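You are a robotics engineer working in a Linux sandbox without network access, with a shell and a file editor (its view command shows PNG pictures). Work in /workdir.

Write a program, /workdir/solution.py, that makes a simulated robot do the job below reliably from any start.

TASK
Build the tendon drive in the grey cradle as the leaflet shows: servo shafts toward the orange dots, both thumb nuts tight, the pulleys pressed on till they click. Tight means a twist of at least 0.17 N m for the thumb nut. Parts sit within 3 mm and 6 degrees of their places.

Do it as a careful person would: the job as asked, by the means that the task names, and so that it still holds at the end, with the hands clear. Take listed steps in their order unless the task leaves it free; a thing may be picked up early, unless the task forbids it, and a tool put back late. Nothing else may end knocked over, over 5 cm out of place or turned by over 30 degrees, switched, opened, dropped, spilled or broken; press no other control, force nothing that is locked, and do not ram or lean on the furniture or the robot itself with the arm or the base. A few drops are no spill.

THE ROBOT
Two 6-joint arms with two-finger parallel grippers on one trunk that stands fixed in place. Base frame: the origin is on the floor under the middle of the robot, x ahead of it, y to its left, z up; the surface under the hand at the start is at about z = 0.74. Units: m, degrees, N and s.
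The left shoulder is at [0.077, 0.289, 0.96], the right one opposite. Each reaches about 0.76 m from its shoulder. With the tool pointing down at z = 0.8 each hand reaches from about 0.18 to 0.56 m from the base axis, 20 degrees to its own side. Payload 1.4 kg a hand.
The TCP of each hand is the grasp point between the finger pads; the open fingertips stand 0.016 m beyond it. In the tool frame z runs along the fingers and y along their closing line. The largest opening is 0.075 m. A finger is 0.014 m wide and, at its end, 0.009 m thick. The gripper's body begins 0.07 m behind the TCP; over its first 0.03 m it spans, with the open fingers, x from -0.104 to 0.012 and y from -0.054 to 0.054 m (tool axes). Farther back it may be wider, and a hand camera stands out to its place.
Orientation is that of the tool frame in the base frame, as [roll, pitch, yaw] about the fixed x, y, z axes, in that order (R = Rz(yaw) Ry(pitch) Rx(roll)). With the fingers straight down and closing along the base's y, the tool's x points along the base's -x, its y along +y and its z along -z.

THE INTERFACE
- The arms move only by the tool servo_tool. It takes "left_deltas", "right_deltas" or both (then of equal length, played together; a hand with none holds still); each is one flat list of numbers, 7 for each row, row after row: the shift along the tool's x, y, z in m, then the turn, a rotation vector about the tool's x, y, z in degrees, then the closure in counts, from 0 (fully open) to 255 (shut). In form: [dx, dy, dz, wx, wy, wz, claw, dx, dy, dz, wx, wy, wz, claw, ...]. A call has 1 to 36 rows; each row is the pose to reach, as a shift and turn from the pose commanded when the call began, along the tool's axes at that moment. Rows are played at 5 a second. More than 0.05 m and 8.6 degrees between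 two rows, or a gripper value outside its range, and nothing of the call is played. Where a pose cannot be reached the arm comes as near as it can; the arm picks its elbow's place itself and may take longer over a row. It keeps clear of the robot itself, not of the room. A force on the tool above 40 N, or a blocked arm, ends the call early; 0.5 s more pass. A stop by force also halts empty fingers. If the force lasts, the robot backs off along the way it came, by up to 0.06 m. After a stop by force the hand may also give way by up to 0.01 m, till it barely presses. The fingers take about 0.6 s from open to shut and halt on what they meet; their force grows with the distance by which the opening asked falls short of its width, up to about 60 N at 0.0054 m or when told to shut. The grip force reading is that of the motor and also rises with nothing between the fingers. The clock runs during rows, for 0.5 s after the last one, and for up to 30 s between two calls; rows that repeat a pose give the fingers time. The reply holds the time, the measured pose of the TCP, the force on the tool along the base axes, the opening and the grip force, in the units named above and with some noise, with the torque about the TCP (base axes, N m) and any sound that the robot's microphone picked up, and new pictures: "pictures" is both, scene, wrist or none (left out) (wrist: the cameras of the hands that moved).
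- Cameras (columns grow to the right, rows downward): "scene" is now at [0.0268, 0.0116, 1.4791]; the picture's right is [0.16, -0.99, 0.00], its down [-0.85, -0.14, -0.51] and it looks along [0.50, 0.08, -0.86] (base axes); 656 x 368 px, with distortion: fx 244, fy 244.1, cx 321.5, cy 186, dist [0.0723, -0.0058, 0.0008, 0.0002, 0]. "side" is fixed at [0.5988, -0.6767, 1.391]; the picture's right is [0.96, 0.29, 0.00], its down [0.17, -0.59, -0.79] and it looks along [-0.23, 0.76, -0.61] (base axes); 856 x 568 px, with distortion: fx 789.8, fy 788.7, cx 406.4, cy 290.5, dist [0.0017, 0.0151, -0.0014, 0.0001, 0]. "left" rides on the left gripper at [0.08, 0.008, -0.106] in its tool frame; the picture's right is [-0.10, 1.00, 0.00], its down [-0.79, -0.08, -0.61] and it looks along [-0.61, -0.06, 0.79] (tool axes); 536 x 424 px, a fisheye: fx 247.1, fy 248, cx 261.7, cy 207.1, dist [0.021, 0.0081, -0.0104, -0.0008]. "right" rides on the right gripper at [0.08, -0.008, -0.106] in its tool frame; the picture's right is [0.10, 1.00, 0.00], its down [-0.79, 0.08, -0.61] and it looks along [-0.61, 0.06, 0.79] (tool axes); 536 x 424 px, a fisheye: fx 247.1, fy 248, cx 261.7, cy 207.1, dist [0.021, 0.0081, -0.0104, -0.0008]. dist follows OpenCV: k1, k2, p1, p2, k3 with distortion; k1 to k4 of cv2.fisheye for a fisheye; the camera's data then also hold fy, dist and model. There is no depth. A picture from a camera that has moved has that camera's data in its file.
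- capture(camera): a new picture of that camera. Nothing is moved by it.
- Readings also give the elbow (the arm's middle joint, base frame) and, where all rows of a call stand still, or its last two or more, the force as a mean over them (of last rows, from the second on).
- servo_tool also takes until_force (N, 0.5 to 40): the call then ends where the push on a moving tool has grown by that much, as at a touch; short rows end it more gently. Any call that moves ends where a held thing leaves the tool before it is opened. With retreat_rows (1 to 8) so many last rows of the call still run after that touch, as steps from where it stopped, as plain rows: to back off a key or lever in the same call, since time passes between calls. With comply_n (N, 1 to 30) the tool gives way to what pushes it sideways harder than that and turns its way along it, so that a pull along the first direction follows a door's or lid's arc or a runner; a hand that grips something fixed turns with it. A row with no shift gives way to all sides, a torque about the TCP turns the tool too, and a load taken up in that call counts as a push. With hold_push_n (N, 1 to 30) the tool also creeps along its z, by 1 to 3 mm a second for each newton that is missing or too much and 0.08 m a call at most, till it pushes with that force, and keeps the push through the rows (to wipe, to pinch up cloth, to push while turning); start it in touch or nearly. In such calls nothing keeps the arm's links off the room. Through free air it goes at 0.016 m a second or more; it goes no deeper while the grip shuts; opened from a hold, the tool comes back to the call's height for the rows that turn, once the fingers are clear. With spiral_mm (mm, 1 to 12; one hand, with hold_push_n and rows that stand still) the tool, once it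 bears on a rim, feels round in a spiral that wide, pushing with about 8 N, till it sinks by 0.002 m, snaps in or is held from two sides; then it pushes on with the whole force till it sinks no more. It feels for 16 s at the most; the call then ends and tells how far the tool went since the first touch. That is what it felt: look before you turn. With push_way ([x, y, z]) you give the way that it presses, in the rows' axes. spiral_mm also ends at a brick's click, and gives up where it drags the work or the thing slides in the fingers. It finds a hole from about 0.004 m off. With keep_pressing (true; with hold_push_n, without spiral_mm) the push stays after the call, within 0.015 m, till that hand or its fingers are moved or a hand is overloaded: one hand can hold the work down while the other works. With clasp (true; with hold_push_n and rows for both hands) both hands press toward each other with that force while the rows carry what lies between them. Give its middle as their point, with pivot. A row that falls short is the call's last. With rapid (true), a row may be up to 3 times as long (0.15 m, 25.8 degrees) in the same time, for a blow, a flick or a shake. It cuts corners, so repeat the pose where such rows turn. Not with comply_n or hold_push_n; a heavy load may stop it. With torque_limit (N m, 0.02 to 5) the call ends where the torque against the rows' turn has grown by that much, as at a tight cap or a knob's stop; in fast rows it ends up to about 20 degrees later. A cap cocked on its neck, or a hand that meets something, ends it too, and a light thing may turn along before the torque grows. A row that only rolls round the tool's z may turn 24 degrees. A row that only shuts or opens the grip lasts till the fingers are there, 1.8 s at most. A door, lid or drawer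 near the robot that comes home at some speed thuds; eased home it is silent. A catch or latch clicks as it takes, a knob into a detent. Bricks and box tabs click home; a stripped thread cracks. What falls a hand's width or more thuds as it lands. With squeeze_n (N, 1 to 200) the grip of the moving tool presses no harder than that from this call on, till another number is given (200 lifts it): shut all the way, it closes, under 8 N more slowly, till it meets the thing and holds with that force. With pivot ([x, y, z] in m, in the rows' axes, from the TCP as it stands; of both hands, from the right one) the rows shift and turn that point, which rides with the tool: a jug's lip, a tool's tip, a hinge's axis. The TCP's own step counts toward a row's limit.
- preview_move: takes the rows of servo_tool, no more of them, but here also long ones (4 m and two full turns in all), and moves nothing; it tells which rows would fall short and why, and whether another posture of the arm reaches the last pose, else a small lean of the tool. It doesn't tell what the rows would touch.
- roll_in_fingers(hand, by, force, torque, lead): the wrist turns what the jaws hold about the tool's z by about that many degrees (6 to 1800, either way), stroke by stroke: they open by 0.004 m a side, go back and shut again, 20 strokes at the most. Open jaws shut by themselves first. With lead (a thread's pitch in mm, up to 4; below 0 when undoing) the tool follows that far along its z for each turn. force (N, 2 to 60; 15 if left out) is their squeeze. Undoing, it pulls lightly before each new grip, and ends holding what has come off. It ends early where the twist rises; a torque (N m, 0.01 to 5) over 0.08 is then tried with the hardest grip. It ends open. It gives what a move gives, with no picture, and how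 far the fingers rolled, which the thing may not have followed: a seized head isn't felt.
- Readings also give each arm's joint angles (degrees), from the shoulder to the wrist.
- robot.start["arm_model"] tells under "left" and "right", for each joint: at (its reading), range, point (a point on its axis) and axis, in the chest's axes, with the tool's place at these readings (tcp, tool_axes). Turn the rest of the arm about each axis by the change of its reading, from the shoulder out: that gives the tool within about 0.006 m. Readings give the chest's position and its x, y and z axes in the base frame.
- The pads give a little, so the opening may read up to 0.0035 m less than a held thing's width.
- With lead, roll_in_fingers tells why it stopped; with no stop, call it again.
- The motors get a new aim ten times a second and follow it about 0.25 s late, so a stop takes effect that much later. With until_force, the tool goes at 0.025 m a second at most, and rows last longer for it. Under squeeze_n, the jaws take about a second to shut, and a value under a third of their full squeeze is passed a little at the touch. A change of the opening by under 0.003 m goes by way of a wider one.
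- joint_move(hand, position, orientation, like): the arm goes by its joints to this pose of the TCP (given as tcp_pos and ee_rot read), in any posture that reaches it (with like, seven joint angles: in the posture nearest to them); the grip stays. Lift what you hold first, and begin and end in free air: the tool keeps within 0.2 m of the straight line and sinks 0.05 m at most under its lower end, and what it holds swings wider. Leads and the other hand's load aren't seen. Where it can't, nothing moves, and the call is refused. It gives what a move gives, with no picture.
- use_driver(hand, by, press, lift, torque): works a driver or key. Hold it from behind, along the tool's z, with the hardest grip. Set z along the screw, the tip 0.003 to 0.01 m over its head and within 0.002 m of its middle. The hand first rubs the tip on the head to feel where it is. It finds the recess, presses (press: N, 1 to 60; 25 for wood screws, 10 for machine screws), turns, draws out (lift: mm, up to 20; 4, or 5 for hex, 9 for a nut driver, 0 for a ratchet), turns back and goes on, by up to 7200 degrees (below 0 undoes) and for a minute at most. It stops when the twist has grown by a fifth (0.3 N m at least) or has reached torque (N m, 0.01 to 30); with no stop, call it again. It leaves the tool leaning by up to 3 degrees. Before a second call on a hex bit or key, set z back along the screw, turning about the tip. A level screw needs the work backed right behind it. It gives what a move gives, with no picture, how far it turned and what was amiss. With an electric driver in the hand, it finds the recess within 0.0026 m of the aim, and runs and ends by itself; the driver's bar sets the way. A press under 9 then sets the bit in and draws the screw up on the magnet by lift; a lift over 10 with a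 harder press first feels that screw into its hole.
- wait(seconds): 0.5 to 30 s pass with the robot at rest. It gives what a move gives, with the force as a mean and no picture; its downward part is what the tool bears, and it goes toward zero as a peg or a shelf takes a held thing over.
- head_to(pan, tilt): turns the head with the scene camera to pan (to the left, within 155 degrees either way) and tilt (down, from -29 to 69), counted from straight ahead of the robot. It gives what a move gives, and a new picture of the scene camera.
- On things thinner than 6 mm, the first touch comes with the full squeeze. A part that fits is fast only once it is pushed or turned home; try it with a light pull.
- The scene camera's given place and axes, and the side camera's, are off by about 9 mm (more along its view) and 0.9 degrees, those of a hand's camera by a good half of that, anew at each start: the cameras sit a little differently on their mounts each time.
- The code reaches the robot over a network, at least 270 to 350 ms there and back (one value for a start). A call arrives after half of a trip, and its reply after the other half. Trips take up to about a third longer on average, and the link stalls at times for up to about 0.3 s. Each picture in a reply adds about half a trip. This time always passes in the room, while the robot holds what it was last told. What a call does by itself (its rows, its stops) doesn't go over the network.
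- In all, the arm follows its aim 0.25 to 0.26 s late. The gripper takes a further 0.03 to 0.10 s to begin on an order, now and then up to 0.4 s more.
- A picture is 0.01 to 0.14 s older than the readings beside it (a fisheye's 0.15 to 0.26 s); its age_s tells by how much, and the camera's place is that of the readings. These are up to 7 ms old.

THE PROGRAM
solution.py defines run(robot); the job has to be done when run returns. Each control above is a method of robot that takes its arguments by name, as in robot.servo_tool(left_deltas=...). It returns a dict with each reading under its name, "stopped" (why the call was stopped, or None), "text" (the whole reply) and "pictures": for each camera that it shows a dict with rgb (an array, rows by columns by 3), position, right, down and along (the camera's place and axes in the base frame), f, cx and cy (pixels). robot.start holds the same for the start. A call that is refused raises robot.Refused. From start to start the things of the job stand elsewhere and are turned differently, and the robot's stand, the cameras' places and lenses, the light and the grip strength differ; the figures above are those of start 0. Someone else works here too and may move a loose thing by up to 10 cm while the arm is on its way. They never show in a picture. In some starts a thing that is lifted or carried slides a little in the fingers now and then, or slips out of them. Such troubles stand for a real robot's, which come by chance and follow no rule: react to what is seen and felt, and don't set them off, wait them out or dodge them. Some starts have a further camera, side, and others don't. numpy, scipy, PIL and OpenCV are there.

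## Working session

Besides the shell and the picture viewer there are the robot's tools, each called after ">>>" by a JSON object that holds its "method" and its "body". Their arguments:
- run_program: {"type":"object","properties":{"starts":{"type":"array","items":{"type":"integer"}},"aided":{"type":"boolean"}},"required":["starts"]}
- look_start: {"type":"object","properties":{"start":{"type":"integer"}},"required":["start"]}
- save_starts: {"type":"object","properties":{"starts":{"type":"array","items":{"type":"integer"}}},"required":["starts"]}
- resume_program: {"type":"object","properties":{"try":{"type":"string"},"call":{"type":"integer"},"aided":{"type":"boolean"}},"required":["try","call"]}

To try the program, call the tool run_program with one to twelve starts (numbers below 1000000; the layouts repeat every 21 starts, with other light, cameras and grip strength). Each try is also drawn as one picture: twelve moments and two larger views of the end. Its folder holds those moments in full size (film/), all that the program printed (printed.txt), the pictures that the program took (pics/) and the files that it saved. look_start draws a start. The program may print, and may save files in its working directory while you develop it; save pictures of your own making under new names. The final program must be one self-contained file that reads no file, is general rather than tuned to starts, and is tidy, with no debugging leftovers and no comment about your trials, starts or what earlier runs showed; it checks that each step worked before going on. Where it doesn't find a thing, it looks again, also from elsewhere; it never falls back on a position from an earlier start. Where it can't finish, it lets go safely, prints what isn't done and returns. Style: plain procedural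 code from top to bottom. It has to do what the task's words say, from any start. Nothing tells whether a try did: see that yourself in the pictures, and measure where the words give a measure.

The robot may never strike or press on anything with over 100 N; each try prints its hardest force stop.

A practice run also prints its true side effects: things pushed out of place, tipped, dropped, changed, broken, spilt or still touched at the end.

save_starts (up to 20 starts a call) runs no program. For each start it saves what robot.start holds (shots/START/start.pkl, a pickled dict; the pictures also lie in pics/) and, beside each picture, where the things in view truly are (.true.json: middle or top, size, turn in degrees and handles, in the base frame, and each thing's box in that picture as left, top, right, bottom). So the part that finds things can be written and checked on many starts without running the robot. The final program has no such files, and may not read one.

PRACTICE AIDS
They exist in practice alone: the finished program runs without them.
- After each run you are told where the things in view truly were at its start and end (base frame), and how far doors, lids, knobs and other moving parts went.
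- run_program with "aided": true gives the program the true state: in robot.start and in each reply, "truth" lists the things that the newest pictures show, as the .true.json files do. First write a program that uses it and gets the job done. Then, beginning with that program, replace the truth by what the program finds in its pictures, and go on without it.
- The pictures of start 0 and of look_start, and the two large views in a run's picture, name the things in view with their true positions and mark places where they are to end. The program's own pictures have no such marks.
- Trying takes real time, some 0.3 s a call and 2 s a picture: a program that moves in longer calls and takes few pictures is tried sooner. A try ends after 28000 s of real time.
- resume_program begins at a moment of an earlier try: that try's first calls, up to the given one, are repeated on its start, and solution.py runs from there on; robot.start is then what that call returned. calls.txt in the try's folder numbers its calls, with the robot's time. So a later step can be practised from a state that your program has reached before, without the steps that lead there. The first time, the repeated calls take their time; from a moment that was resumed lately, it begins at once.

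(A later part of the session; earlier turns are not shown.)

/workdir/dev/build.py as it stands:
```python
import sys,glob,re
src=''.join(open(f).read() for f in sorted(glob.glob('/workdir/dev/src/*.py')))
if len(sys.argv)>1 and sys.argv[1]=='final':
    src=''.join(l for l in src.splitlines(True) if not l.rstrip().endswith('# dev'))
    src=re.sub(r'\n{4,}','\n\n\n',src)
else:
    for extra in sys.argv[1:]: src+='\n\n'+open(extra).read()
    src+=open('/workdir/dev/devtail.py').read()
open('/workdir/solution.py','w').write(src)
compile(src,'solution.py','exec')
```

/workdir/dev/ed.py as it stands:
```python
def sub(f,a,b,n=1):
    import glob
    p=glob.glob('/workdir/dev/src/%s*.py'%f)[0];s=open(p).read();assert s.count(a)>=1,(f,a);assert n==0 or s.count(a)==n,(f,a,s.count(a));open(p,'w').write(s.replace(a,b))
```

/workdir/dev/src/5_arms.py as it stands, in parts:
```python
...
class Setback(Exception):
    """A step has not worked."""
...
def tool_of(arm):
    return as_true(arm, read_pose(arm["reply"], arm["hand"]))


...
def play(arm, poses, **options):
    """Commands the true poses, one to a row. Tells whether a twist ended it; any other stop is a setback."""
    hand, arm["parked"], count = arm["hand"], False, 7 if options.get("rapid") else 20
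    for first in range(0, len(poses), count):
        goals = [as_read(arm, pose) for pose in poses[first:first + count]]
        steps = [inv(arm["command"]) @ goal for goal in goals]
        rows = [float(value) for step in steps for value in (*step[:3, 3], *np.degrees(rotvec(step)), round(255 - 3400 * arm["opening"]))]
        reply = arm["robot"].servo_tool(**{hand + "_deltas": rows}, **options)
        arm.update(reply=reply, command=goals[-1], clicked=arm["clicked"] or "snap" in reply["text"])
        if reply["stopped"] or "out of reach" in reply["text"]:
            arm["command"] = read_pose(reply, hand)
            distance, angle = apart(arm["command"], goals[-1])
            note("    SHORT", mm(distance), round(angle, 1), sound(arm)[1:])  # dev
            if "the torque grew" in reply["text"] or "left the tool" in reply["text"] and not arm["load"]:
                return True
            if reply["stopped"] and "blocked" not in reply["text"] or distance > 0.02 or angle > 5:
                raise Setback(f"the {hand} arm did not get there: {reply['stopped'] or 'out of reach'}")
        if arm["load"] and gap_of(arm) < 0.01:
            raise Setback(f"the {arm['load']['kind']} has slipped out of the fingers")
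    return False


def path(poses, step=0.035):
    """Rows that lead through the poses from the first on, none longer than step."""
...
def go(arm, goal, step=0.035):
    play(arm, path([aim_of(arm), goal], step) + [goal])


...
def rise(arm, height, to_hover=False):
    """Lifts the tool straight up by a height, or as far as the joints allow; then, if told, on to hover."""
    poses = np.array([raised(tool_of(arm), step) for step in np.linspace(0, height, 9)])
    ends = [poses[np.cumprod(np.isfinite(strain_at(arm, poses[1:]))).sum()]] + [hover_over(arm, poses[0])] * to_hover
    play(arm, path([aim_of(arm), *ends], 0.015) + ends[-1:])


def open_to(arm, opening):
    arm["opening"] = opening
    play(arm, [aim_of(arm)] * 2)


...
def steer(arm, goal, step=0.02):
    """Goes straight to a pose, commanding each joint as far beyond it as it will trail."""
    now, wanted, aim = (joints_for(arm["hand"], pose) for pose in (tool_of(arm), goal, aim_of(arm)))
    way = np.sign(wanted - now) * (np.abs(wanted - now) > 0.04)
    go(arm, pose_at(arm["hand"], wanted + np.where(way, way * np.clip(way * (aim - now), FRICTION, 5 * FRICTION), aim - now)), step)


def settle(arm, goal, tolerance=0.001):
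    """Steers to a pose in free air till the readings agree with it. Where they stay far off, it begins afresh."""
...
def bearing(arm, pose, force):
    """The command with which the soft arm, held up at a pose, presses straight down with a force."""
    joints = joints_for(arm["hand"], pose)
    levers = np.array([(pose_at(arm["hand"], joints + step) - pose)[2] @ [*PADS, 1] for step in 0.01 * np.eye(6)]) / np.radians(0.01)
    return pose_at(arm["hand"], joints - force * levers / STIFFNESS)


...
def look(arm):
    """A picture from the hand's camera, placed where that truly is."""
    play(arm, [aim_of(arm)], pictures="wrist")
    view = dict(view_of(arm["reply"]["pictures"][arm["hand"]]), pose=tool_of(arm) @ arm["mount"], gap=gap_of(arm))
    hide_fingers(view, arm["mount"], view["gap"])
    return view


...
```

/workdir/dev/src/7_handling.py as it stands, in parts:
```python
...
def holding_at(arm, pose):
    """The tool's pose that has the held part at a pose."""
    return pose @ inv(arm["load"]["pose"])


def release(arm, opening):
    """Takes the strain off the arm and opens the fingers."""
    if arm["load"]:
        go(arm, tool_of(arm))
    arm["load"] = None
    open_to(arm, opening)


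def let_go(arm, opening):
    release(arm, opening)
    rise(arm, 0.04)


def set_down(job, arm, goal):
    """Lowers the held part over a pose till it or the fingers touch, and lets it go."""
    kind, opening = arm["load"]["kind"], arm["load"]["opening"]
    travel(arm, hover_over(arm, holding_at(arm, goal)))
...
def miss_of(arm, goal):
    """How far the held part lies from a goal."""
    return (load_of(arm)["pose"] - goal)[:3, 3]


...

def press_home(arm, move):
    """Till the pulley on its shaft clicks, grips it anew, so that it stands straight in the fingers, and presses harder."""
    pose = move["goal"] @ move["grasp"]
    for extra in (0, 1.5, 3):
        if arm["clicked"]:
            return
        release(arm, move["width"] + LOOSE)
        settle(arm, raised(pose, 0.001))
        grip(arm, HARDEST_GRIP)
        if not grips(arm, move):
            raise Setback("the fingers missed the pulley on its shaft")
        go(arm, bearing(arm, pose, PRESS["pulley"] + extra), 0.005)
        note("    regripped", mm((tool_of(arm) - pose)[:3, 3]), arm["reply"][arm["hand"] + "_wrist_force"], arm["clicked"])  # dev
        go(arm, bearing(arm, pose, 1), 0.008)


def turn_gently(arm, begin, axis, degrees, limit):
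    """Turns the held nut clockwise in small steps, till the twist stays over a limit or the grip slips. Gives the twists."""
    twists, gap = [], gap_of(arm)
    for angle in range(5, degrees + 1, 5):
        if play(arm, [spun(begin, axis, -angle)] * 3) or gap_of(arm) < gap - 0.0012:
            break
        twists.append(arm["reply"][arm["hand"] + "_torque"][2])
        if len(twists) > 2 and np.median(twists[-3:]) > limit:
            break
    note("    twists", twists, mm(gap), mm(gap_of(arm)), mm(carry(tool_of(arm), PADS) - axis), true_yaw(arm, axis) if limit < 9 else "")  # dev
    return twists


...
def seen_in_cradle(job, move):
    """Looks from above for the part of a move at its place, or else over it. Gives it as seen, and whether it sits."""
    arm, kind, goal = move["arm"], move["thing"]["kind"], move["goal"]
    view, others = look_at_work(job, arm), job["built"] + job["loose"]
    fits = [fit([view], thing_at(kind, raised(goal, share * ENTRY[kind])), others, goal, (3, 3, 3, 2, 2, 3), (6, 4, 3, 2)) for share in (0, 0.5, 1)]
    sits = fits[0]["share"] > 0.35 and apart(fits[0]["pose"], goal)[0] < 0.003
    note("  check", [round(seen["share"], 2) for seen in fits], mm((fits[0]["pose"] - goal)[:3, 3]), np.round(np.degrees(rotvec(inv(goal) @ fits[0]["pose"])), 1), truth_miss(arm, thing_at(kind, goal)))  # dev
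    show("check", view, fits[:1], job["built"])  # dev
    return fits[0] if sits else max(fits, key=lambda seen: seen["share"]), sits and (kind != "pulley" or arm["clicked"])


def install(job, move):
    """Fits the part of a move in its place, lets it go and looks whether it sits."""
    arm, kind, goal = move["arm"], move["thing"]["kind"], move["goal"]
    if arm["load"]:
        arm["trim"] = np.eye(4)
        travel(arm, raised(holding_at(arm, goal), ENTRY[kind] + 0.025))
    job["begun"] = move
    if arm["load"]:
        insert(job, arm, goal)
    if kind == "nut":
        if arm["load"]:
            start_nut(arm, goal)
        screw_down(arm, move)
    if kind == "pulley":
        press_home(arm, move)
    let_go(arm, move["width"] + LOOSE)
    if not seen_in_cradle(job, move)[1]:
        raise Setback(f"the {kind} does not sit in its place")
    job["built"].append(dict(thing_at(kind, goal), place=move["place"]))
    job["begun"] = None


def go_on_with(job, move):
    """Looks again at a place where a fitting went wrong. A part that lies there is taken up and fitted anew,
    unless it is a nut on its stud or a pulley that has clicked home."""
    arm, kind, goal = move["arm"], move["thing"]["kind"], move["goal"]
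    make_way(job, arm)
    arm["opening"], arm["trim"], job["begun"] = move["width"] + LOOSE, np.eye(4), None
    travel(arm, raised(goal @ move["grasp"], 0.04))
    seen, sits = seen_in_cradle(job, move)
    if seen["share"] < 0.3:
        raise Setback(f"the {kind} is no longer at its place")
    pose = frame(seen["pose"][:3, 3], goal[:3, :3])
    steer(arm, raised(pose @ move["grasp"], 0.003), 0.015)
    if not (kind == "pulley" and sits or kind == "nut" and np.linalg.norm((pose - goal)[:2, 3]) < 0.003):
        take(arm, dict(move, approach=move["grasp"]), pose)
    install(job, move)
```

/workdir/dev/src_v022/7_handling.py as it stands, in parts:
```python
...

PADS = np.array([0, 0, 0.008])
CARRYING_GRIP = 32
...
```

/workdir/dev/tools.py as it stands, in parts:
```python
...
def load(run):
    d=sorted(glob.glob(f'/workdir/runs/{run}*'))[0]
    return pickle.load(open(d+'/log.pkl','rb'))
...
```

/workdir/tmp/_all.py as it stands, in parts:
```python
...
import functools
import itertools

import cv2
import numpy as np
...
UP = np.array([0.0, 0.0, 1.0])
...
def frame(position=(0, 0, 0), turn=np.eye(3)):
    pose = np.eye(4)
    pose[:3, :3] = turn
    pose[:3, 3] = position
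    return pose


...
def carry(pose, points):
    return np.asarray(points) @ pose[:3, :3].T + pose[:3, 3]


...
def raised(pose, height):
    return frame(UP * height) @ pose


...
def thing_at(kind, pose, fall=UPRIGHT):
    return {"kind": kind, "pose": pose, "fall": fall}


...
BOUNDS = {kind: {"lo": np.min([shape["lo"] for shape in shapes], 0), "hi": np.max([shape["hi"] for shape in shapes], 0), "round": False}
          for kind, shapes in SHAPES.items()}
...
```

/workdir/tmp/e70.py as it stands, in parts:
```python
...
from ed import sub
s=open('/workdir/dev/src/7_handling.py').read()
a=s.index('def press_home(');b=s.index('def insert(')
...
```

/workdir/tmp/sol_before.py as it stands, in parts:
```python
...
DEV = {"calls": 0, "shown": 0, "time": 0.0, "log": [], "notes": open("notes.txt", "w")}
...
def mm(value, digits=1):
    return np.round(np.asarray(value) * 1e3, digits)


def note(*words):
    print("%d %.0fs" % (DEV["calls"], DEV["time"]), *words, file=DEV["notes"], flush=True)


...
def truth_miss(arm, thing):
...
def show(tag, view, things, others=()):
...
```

```bash
cd /workdir; python3 - <<'EOF'
import pickle,glob,re,collections
C=collections.Counter()
for f in sorted(glob.glob('/workdir/runs/0[123]*/log.pkl')):
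    try: L=pickle.load(open(f,'rb'))
    except Exception as x: continue
    for e in L:
        if isinstance(e,dict) and 'reply' in e and 'text' in e['reply']:
            h=re.findall('heard.*',e['reply']['text'])
            if h: C[' || '.join(h)]+=1
print(C)
EOF
cat > tmp/e74.py <<'EOF'
import sys;sys.path.insert(0,'/workdir/dev')
from ed import sub
s=open('/workdir/dev/src/7_handling.py').read()
a=s.index('def press_home(');b=s.index('def turn_gently(')
sub('7',s[a:b],'''def press_home(arm, move):
    """Presses with the shut fingertips on a pulley that sits on its shaft, till it has clicked and stays so."""
    pose = move["goal"] @ move["grasp"]
    pose = frame(carry(move["goal"], BOUNDS["pulley"]["hi"] * UP) - carry(pose, FINGERTIPS)) @ pose
    open_to(arm, 0.003)
    for force in (14, 18, 22):
        settle(arm, raised(pose, 0.006))
        go(arm, bearing(arm, pose, force), 0.005)
        note("    thumb", mm((tool_of(arm) - pose)[:3, 3]), arm["reply"][arm["hand"] + "_wrist_force"], arm["clicked"])  # dev
        go(arm, raised(pose, 0.006), 0.008)
        if arm["clicked"]:
            rise(arm, 0.025)
            return
    raise Setback("the pulley does not click")


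''')
sub('7','''def release(arm, opening):
    """Takes the strain off the arm and opens the fingers."""
    if arm["load"]:
        go(arm, tool_of(arm))
    arm["load"] = None
    open_to(arm, opening)


def let_go(arm, opening):
    release(arm, opening)
    rise(arm, 0.04)
''','''def let_go(arm, opening):
    """Takes the strain off the arm, opens the fingers and lifts them clear."""
    if arm["load"]:
        go(arm, tool_of(arm))
    arm["load"] = None
    open_to(arm, opening)
    rise(arm, 0.04)
''')
sub('7','''    if kind == "pulley":
        press_home(arm, move)
    let_go(''','''    let_go(''')
sub('7','''        raise Setback(f"the {kind} does not sit in its place")
''','''        raise Setback(f"the {kind} does not sit in its place")
    if kind == "pulley" and not arm["clicked"]:
        press_home(arm, move)
''')
sub('7',', sits and (kind != "pulley" or arm["clicked"])',', sits')
sub('7','if not (kind == "pulley" and sits or','if not (kind == "pulley" and sits and arm["clicked"] or')
sub('4','PADS = np.array([0, 0, 0.008])','PADS, FINGERTIPS = np.array([0, 0, 0.008]), np.array([0.005, 0, 0.016])')
sub('5','''        arm.update(reply=reply, command=goals[-1], clicked=arm["clicked"] or "snap" in reply["text"])
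''','''        arm.update(reply=reply, command=goals[-1])
        for noise in re.findall(r"\\b(snap|pop)\\b", reply["text"]):  # a pulley snaps onto its shaft, and pops if it springs off again
            arm["clicked"] = noise == "snap"
            note("    HEARD", noise)  # dev
''')
sub('1','import itertools\n','import itertools\nimport re\n')
EOF
python3 tmp/e74.py; cat > dev/x14.py <<'EOF'
real_insert, real_press_home = insert, press_home


def state_of(arm, goal):
    look(arm)
    return truth_miss(arm, thing_at("pulley", goal)), [t["centre"][2] for t in arm["reply"].get("truth", []) if "pulley" in t["name"] and abs(t["centre"][1] - goal[1, 3]) < 0.015 and t["centre"][2] > 0.78]


def insert(job, arm, goal):
    real_insert(job, arm, goal)
    if arm["load"]["kind"] == "pulley":
        pose = holding_at(arm, goal)
        for force in (8, 2, 0, -2, -4, -6, -9, -12, -15):
            if not arm["clicked"]:
                break
            go(arm, bearing(arm, pose, force), 0.006)
            note("    pull", force, mm((tool_of(arm) - pose)[:3, 3]), arm["reply"][arm["hand"] + "_wrist_force"], arm["clicked"])
        if miss_of(arm, goal)[2] > 0.004:
            note("    OFF", state_of(arm, goal))
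            settle(arm, raised(pose, 0.0105))
            steer(arm, raised(pose, 0.0025), 0.003)
            note("    back", mm(miss_of(arm, goal)), state_of(arm, goal))
            if miss_of(arm, goal)[2] > 0.004:
                real_insert(job, arm, goal)


def press_home(arm, move):
    pose = move["goal"] @ move["grasp"]
    pose = frame(carry(move["goal"], BOUNDS["pulley"]["hi"] * UP) - carry(pose, FINGERTIPS)) @ pose
    note("    before", state_of(arm, move["goal"]))
    if DEV.setdefault("thumbs", 0) % 2:
        open_to(arm, 0.003)
        settle(arm, raised(pose, 0.006))
        for force in (2, 4, 6, 8, 10, 12, 14, 17, 20):
            go(arm, bearing(arm, pose, force), 0.005)
            note("    step", force, mm((tool_of(arm) - pose)[:3, 3]), arm["reply"][arm["hand"] + "_wrist_force"], arm["clicked"])
            if arm["clicked"]:
                break
        show("thumb", look(arm), [], [])
        go(arm, raised(pose, 0.006), 0.008)
        rise(arm, 0.025)
    DEV["thumbs"] += 1
    if not arm["clicked"]:
        real_press_home(arm, move)
    note("    after", arm["clicked"], state_of(arm, move["goal"]))
EOF
python3 dev/build.py dev/x14.py
```

```text
Counter({'heard: snap': 185, 'heard: pop': 18, 'heard: thud': 9, 'heard: thud, thud': 1})
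```

>>> {"method": "run_program", "body": {"starts": [188,167,104,170,90,164,179,95,87,176], "aided": true}}

```text
start 188: the program ran to its end; ended at 1456 s after 731 calls; force stops 0; side effects: none; picture: runs/037_start188/film.png
truly, at the start (base frame, m): servo middle [0.595, 0.304, 0.765], turned -9.0 degrees; servo middle [0.443, 0.345, 0.765], turned 63.0 degrees; servo middle [0.478, 0.275, 0.765], turned 41.0 degrees; clamp plate middle [0.59, 0.105, 0.756], turned -77.0 degrees; thumb nut middle [0.61, -0.126, 0.746], turned -169.0 degrees; thumb nut middle [0.556, -0.155, 0.746], turned -131.0 degrees; tendon pulley middle [0.342, 0.046, 0.747], turned 35.0 degrees; tendon pulley middle [0.388, -0.051, 0.747], turned 15.0 degrees; tendon pulley middle [0.332, 0.187, 0.747], turned -92.0 degrees; folded orange t-shirt middle [0.466, -0.437, 0.792], turned -90.0 degrees; folded orange t-shirt middle [0.467, -0.442, 0.771], turned -89.0 degrees; folded orange t-shirt middle [0.466, -0.436, 0.75], turned -91.0 degrees; plate rest middle [0.59, 0.105, 0.747], turned -77.0 degrees
truly, at the end (base frame, m): servo middle [0.436, 0.063, 0.771], turned -90.0 degrees; servo middle [0.436, 0.1, 0.771], turned 90.0 degrees; servo middle [0.436, 0.139, 0.771], turned -90.0 degrees; clamp plate middle [0.436, 0.1, 0.785], turned -90.0 degrees; thumb nut middle [0.436, 0.185, 0.794], turned 49.0 degrees; thumb nut middle [0.436, 0.015, 0.794], turned -38.0 degrees; tendon pulley middle [0.446, 0.063, 0.796], turned 76.0 degrees; tendon pulley middle [0.446, 0.139, 0.796], turned 48.0 degrees; tendon pulley middle [0.426, 0.1, 0.796], turned -122.0 degrees; folded orange t-shirt middle [0.466, -0.437, 0.792], turned -90.0 degrees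; folded orange t-shirt middle [0.467, -0.442, 0.771], turned -89.0 degrees
the right arm did not get there: stopped in row 5 (right hand): the held thing left the tool; the commanded pose is now the measured one
The tendon drive is built.
calls 731 sim 1455.9 real 1554 cpu 172

start 167: the program ran to its end; ended at 1727 s after 835 calls; force stops 0; side effects: none; picture: runs/037_start167/film.png
truly, at the start (base frame, m): servo middle [0.595, 0.304, 0.765], turned -9.0 degrees; servo middle [0.443, 0.345, 0.765], turned 63.0 degrees; servo middle [0.478, 0.275, 0.765], turned 41.0 degrees; clamp plate middle [0.59, 0.105, 0.756], turned -77.0 degrees; thumb nut middle [0.61, -0.126, 0.746], turned -169.0 degrees; thumb nut middle [0.556, -0.155, 0.746], turned -131.0 degrees; tendon pulley middle [0.342, 0.045, 0.747], turned 35.0 degrees; tendon pulley middle [0.388, -0.051, 0.747], turned 15.0 degrees; tendon pulley middle [0.332, 0.187, 0.747], turned -92.0 degrees; plate rest middle [0.59, 0.105, 0.747], turned -77.0 degrees
truly, at the end (base frame, m): servo middle [0.436, 0.138, 0.771], turned -90.0 degrees; servo middle [0.436, 0.1, 0.771], turned 90.0 degrees; servo middle [0.436, 0.062, 0.771], turned -89.0 degrees; clamp plate middle [0.436, 0.101, 0.785], turned -90.0 degrees; thumb nut middle [0.436, 0.185, 0.794], turned -31.0 degrees; thumb nut middle [0.436, 0.015, 0.794], turned -38.0 degrees; tendon pulley middle [0.426, 0.1, 0.796], turned 37.0 degrees; tendon pulley middle [0.446, 0.062, 0.796], turned 56.0 degrees; tendon pulley middle [0.446, 0.138, 0.796], turned -112.0 degrees; folded orange t-shirt middle [0.466, -0.437, 0.792], turned -90.0 degrees; folded orange t-shirt middle [0.466, -0.442, 0.771], turned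 -89.0 degrees
the left arm did not get there: stopped in row 8 (left hand): the held thing left the tool; the commanded pose is now the measured one
the left arm did not get there: stopped in row 6 (left hand): the held thing left the tool; the commanded pose is now the measured one
the left arm did not get there: stopped in row 5 (left hand): the held thing left the tool; the commanded pose is now the measured one
the nut is not where it was
The tendon drive is built.
calls 835 sim 1726.7 real 1905 cpu 242

start 104: the program ran to its end; ended at 1337 s after 683 calls; force stops 0; side effects: none; picture: runs/037_start104/film.png
truly, at the start (base frame, m): servo middle [0.595, 0.304, 0.765], turned -9.0 degrees; servo middle [0.443, 0.345, 0.765], turned 63.0 degrees; servo middle [0.478, 0.275, 0.765], turned 41.0 degrees; clamp plate middle [0.59, 0.105, 0.756], turned -77.0 degrees; thumb nut middle [0.61, -0.126, 0.746], turned -169.0 degrees; thumb nut middle [0.556, -0.155, 0.746], turned -131.0 degrees; tendon pulley middle [0.342, 0.045, 0.747], turned 35.0 degrees; tendon pulley middle [0.388, -0.051, 0.747], turned 15.0 degrees; tendon pulley middle [0.332, 0.187, 0.747], turned -92.0 degrees; folded orange t-shirt middle [0.466, -0.437, 0.792], turned -90.0 degrees; folded orange t-shirt middle [0.466, -0.442, 0.771], turned -89.0 degrees; folded orange t-shirt middle [0.466, -0.437, 0.75], turned -91.0 degrees; plate rest middle [0.59, 0.105, 0.747], turned -77.0 degrees
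truly, at the end (base frame, m): servo middle [0.436, 0.062, 0.771], turned -90.0 degrees; servo middle [0.436, 0.1, 0.771], turned 90.0 degrees; servo middle [0.436, 0.138, 0.771], turned -90.0 degrees; clamp plate middle [0.436, 0.099, 0.785], turned -90.0 degrees; thumb nut middle [0.436, 0.185, 0.794], turned 76.0 degrees; thumb nut middle [0.436, 0.015, 0.794], turned -37.0 degrees; tendon pulley middle [0.446, 0.138, 0.796], turned 67.0 degrees; tendon pulley middle [0.446, 0.062, 0.796], turned 56.0 degrees; tendon pulley middle [0.426, 0.1, 0.796], turned -121.0 degrees; folded orange t-shirt middle [0.466, -0.437, 0.792], turned -90.0 degrees; folded orange t-shirt middle [0.466, -0.442, 0.771], turned -89.0 degrees
The tendon drive is built.
calls 683 sim 1337.2 real 1540 cpu 168

start 170: the program ran to its end; ended at 1350 s after 659 calls; force stops 0; side effects: none; picture: runs/037_start170/film.png
truly, at the start (base frame, m): servo middle [0.511, 0.019, 0.765], turned 23.0 degrees; servo middle [0.324, 0.02, 0.765], turned 157.0 degrees; servo middle [0.404, 0.173, 0.765], turned -60.0 degrees; clamp plate middle [0.581, 0.0, 0.756], turned -90.0 degrees; thumb nut middle [0.583, -0.151, 0.746], turned -154.0 degrees; thumb nut middle [0.644, 0.072, 0.746], turned -24.0 degrees; tendon pulley middle [0.371, -0.158, 0.747], turned -128.0 degrees; tendon pulley middle [0.585, -0.268, 0.747], turned 123.0 degrees; tendon pulley middle [0.52, 0.157, 0.747], turned -56.0 degrees; plate rest middle [0.581, 0.0, 0.747], turned -90.0 degrees
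truly, at the end (base frame, m): servo middle [0.436, -0.038, 0.771], turned -90.0 degrees; servo middle [0.436, 0.0, 0.771], turned 90.0 degrees; servo middle [0.436, 0.038, 0.771], turned -90.0 degrees; clamp plate middle [0.436, 0.0, 0.785], turned -90.0 degrees; thumb nut middle [0.436, -0.085, 0.794], turned 171.0 degrees; thumb nut middle [0.436, 0.085, 0.794], turned 152.0 degrees; tendon pulley middle [0.446, -0.038, 0.796], turned 33.0 degrees; tendon pulley middle [0.426, 0.0, 0.796], turned -146.0 degrees; tendon pulley middle [0.446, 0.038, 0.796], turned 125.0 degrees
The tendon drive is built.
calls 659 sim 1349.4 real 1569 cpu 182

start 90: the program ran to its end; ended at 1392 s after 743 calls; force stops 0; side effects: none; picture: runs/037_start90/film.png
truly, at the start (base frame, m): servo middle [0.4, 0.368, 0.765], turned 11.0 degrees; servo middle [0.307, 0.319, 0.765], turned 135.0 degrees; servo middle [0.294, 0.233, 0.765], turned 122.0 degrees; clamp plate middle [0.563, 0.197, 0.756], turned -59.0 degrees; thumb nut middle [0.312, -0.043, 0.746], turned 44.0 degrees; thumb nut middle [0.607, -0.086, 0.746], turned 130.0 degrees; tendon pulley middle [0.318, 0.017, 0.747], turned 169.0 degrees; tendon pulley middle [0.583, 0.053, 0.747], turned -4.0 degrees; tendon pulley middle [0.455, -0.047, 0.747], turned 16.0 degrees; folded orange t-shirt middle [0.416, -0.387, 0.792], turned -90.0 degrees; folded orange t-shirt middle [0.416, -0.392, 0.771], turned -89.0 degrees; folded orange t-shirt middle [0.416, -0.387, 0.75], turned -91.0 degrees; plate rest middle [0.563, 0.197, 0.747], turned -59.0 degrees
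truly, at the end (base frame, m): servo middle [0.386, 0.188, 0.771], turned -90.0 degrees; servo middle [0.386, 0.15, 0.771], turned 90.0 degrees; servo middle [0.386, 0.112, 0.771], turned -90.0 degrees; clamp plate middle [0.386, 0.151, 0.785], turned -90.0 degrees; thumb nut middle [0.386, 0.235, 0.794], turned 118.0 degrees; thumb nut middle [0.386, 0.065, 0.794], turned -157.0 degrees; tendon pulley middle [0.376, 0.15, 0.796], turned -28.0 degrees; tendon pulley middle [0.396, 0.112, 0.796], turned -61.0 degrees; tendon pulley middle [0.396, 0.188, 0.796], turned 8.0 degrees; folded orange t-shirt middle [0.416, -0.387, 0.792], turned -90.0 degrees; folded orange t-shirt middle [0.416, -0.392, 0.771], turned -89.0 degrees; folded orange t-shirt middle [0.416, -0.387, 0.75], turned -91.0 degrees
the pulley is not where it was
the pulley does not sit in its place
The tendon drive is built.
calls 743 sim 1391.4 real 1625 cpu 130

start 164: the program ran to its end; ended at 1385 s after 694 calls; force stops 0; side effects: none; picture: runs/037_start164/film.png
truly, at the start (base frame, m): servo middle [0.526, 0.297, 0.765], turned 122.0 degrees; servo middle [0.37, 0.26, 0.765], turned 122.0 degrees; servo middle [0.647, 0.245, 0.765], turned -43.0 degrees; clamp plate middle [0.62, 0.046, 0.756], turned -114.0 degrees; thumb nut middle [0.363, -0.106, 0.746], turned -63.0 degrees; thumb nut middle [0.513, -0.01, 0.746], turned 174.0 degrees; tendon pulley middle [0.351, -0.055, 0.747], turned 80.0 degrees; tendon pulley middle [0.528, -0.094, 0.747], turned 78.0 degrees; tendon pulley middle [0.558, -0.148, 0.747], turned 26.0 degrees; plate rest middle [0.62, 0.046, 0.747], turned -114.0 degrees
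truly, at the end (base frame, m): servo middle [0.436, 0.138, 0.771], turned -90.0 degrees; servo middle [0.436, 0.1, 0.771], turned 89.0 degrees; servo middle [0.436, 0.062, 0.771], turned -90.0 degrees; clamp plate middle [0.436, 0.1, 0.785], turned -90.0 degrees; thumb nut middle [0.436, 0.015, 0.794], turned -157.0 degrees; thumb nut middle [0.436, 0.185, 0.794], turned -90.0 degrees; tendon pulley middle [0.426, 0.1, 0.796], turned 102.0 degrees; tendon pulley middle [0.446, 0.062, 0.796], turned -173.0 degrees; tendon pulley middle [0.446, 0.138, 0.796], turned 67.0 degrees; folded orange t-shirt middle [0.466, -0.437, 0.792], turned -90.0 degrees; folded orange t-shirt middle [0.466, -0.442, 0.771], turned -89.0 degrees
the right arm did not get there: stopped in row 5 (right hand): the held thing left the tool; the commanded pose is now the measured one
The tendon drive is built.
calls 694 sim 1385.2 real 1606 cpu 192

start 179: the program ran to its end; ended at 489 s after 194 calls; force stops 0; side effects: none; picture: runs/037_start179/film.png
truly, at the start (base frame, m): servo middle [0.763, 0.372, 0.765], turned -54.0 degrees; servo middle [0.458, 0.41, 0.765], turned 86.0 degrees; servo middle [0.665, 0.336, 0.765], turned -126.0 degrees; clamp plate middle [0.625, 0.127, 0.756], turned -83.0 degrees; thumb nut middle [0.406, 0.247, 0.746], turned -172.0 degrees; thumb nut middle [0.553, 0.113, 0.746], turned 86.0 degrees; tendon pulley middle [0.379, 0.115, 0.747], turned 112.0 degrees; tendon pulley middle [0.521, 0.302, 0.747], turned 124.0 degrees; tendon pulley middle [0.488, -0.048, 0.747], turned -75.0 degrees; plate rest middle [0.625, 0.127, 0.747], turned -83.0 degrees
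truly, at the end (base frame, m): servo middle [0.763, 0.372, 0.765], turned -54.0 degrees; servo middle [0.486, 0.15, 0.771], turned 90.0 degrees; servo middle [0.486, 0.188, 0.771], turned -90.0 degrees; clamp plate middle [0.625, 0.127, 0.756], turned -83.0 degrees; thumb nut middle [0.406, 0.247, 0.746], turned -172.0 degrees; thumb nut middle [0.553, 0.113, 0.746], turned 86.0 degrees; tendon pulley middle [0.379, 0.115, 0.747], turned 112.0 degrees; tendon pulley middle [0.521, 0.302, 0.747], turned 124.0 degrees; tendon pulley middle [0.488, -0.048, 0.747], turned -75.0 degrees; folded orange t-shirt middle [0.516, -0.387, 0.792], turned -90.0 degrees
the part is out of this grasp's reach
the part is out of this grasp's reach
the part is out of this grasp's reach
the part is out of this grasp's reach
the part is out of this grasp's reach
the part is out of this grasp's reach
the part is out of this grasp's reach
Not done: 1 x servo, 1 x plate, 2 x nut, 3 x pulley
calls 194 sim 488.9 real 588 cpu 119

start 95: the program ran to its end; ended at 1247 s after 629 calls; force stops 0; side effects: none; picture: runs/037_start95/film.png
truly, at the start (base frame, m): servo middle [0.763, 0.372, 0.765], turned -54.0 degrees; servo middle [0.458, 0.41, 0.765], turned 86.0 degrees; servo middle [0.665, 0.336, 0.765], turned -126.0 degrees; clamp plate middle [0.625, 0.127, 0.756], turned -83.0 degrees; thumb nut middle [0.406, 0.247, 0.746], turned -172.0 degrees; thumb nut middle [0.553, 0.113, 0.746], turned 86.0 degrees; tendon pulley middle [0.379, 0.115, 0.747], turned 112.0 degrees; tendon pulley middle [0.521, 0.302, 0.747], turned 124.0 degrees; tendon pulley middle [0.488, -0.048, 0.747], turned -75.0 degrees; folded orange t-shirt middle [0.516, -0.387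, 0.792], turned -90.0 degrees; folded orange t-shirt middle [0.516, -0.392, 0.771], turned -89.0 degrees; folded orange t-shirt middle [0.516, -0.387, 0.75], turned -91.0 degrees; plate rest middle [0.625, 0.127, 0.747], turned -83.0 degrees
truly, at the end (base frame, m): servo middle [0.486, 0.112, 0.771], turned -90.0 degrees; servo middle [0.486, 0.15, 0.771], turned 89.0 degrees; servo middle [0.486, 0.188, 0.771], turned -90.0 degrees; clamp plate middle [0.486, 0.15, 0.785], turned -90.0 degrees; thumb nut middle [0.486, 0.065, 0.794], turned 141.0 degrees; thumb nut middle [0.486, 0.235, 0.794], turned 161.0 degrees; tendon pulley middle [0.476, 0.15, 0.796], turned -76.0 degrees; tendon pulley middle [0.496, 0.112, 0.796], turned 58.0 degrees; tendon pulley middle [0.496, 0.188, 0.796], turned 26.0 degrees; folded orange t-shirt middle [0.516, -0.387, 0.792], turned -90.0 degrees
The tendon drive is built.
calls 629 sim 1247.3 real 1411 cpu 140

start 87: the program ran to its end; ended at 1574 s after 761 calls; force stops 0; side effects: none; picture: runs/037_start87/film.png
truly, at the start (base frame, m): servo middle [0.388, -0.043, 0.765], turned 63.0 degrees; servo middle [0.469, 0.207, 0.765], turned 120.0 degrees; servo middle [0.393, 0.048, 0.765], turned 85.0 degrees; clamp plate middle [0.584, -0.053, 0.756], turned -103.0 degrees; thumb nut middle [0.676, -0.105, 0.746], turned -77.0 degrees; thumb nut middle [0.695, -0.004, 0.746], turned -34.0 degrees; tendon pulley middle [0.468, -0.169, 0.747], turned 13.0 degrees; tendon pulley middle [0.702, -0.167, 0.747], turned 69.0 degrees; tendon pulley middle [0.569, 0.125, 0.747], turned 1.0 degrees; plate rest middle [0.584, -0.053, 0.747], turned -103.0 degrees
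truly, at the end (base frame, m): servo middle [0.486, -0.038, 0.771], turned -90.0 degrees; servo middle [0.486, 0.038, 0.771], turned -90.0 degrees; servo middle [0.486, 0.0, 0.771], turned 90.0 degrees; clamp plate middle [0.486, 0.001, 0.785], turned -90.0 degrees; thumb nut middle [0.486, 0.085, 0.794], turned -46.0 degrees; thumb nut middle [0.486, -0.085, 0.794], turned 0.0 degrees; tendon pulley middle [0.476, 0.0, 0.796], turned -134.0 degrees; tendon pulley middle [0.496, 0.038, 0.796], turned 168.0 degrees; tendon pulley middle [0.496, -0.038, 0.796], turned -65.0 degrees
The tendon drive is built.
calls 761 sim 1574.2 real 1751 cpu 256

start 176: the program ran to its end; ended at 1461 s after 611 calls; force stops 0; side effects: none; picture: runs/037_start176/film.png
truly, at the start (base frame, m): servo middle [0.574, 0.263, 0.765], turned -94.0 degrees; servo middle [0.627, 0.146, 0.765], turned -106.0 degrees; servo middle [0.537, 0.207, 0.765], turned 162.0 degrees; clamp plate middle [0.667, -0.085, 0.756], turned -85.0 degrees; thumb nut middle [0.45, 0.006, 0.746], turned -133.0 degrees; thumb nut middle [0.741, 0.105, 0.746], turned 60.0 degrees; tendon pulley middle [0.462, -0.185, 0.747], turned 66.0 degrees; tendon pulley middle [0.444, -0.068, 0.747], turned -160.0 degrees; tendon pulley middle [0.424, 0.083, 0.747], turned 24.0 degrees; folded orange t-shirt middle [0.566, -0.537, 0.792], turned -90.0 degrees; folded orange t-shirt middle [0.567, -0.542, 0.771], turned -89.0 degrees; folded orange t-shirt middle [0.566, -0.536, 0.75], turned -91.0 degrees
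truly, at the end (base frame, m): servo middle [0.536, 0.039, 0.771], turned -90.0 degrees; servo middle [0.536, -0.038, 0.771], turned -90.0 degrees; servo middle [0.536, 0.0, 0.771], turned 91.0 degrees; clamp plate middle [0.536, 0.001, 0.785], turned -90.0 degrees; thumb nut middle [0.536, 0.085, 0.794], turned 173.0 degrees; thumb nut middle [0.756, 0.091, 0.746], turned 171.0 degrees; tendon pulley middle [0.462, -0.185, 0.747], turned 66.0 degrees; tendon pulley middle [0.444, -0.068, 0.747], turned -160.0 degrees; tendon pulley middle [0.424, 0.083, 0.747], turned 24.0 degrees
the plate does not go in
the fingers missed the nut
the part is out of this grasp's reach
the part is out of this grasp's reach
the part is out of this grasp's reach
the part is out of this grasp's reach
the part is out of this grasp's reach
the part is out of this grasp's reach
Not done: 1 x nut, 3 x pulley
calls 611 sim 1461.3 real 1657 cpu 369
```

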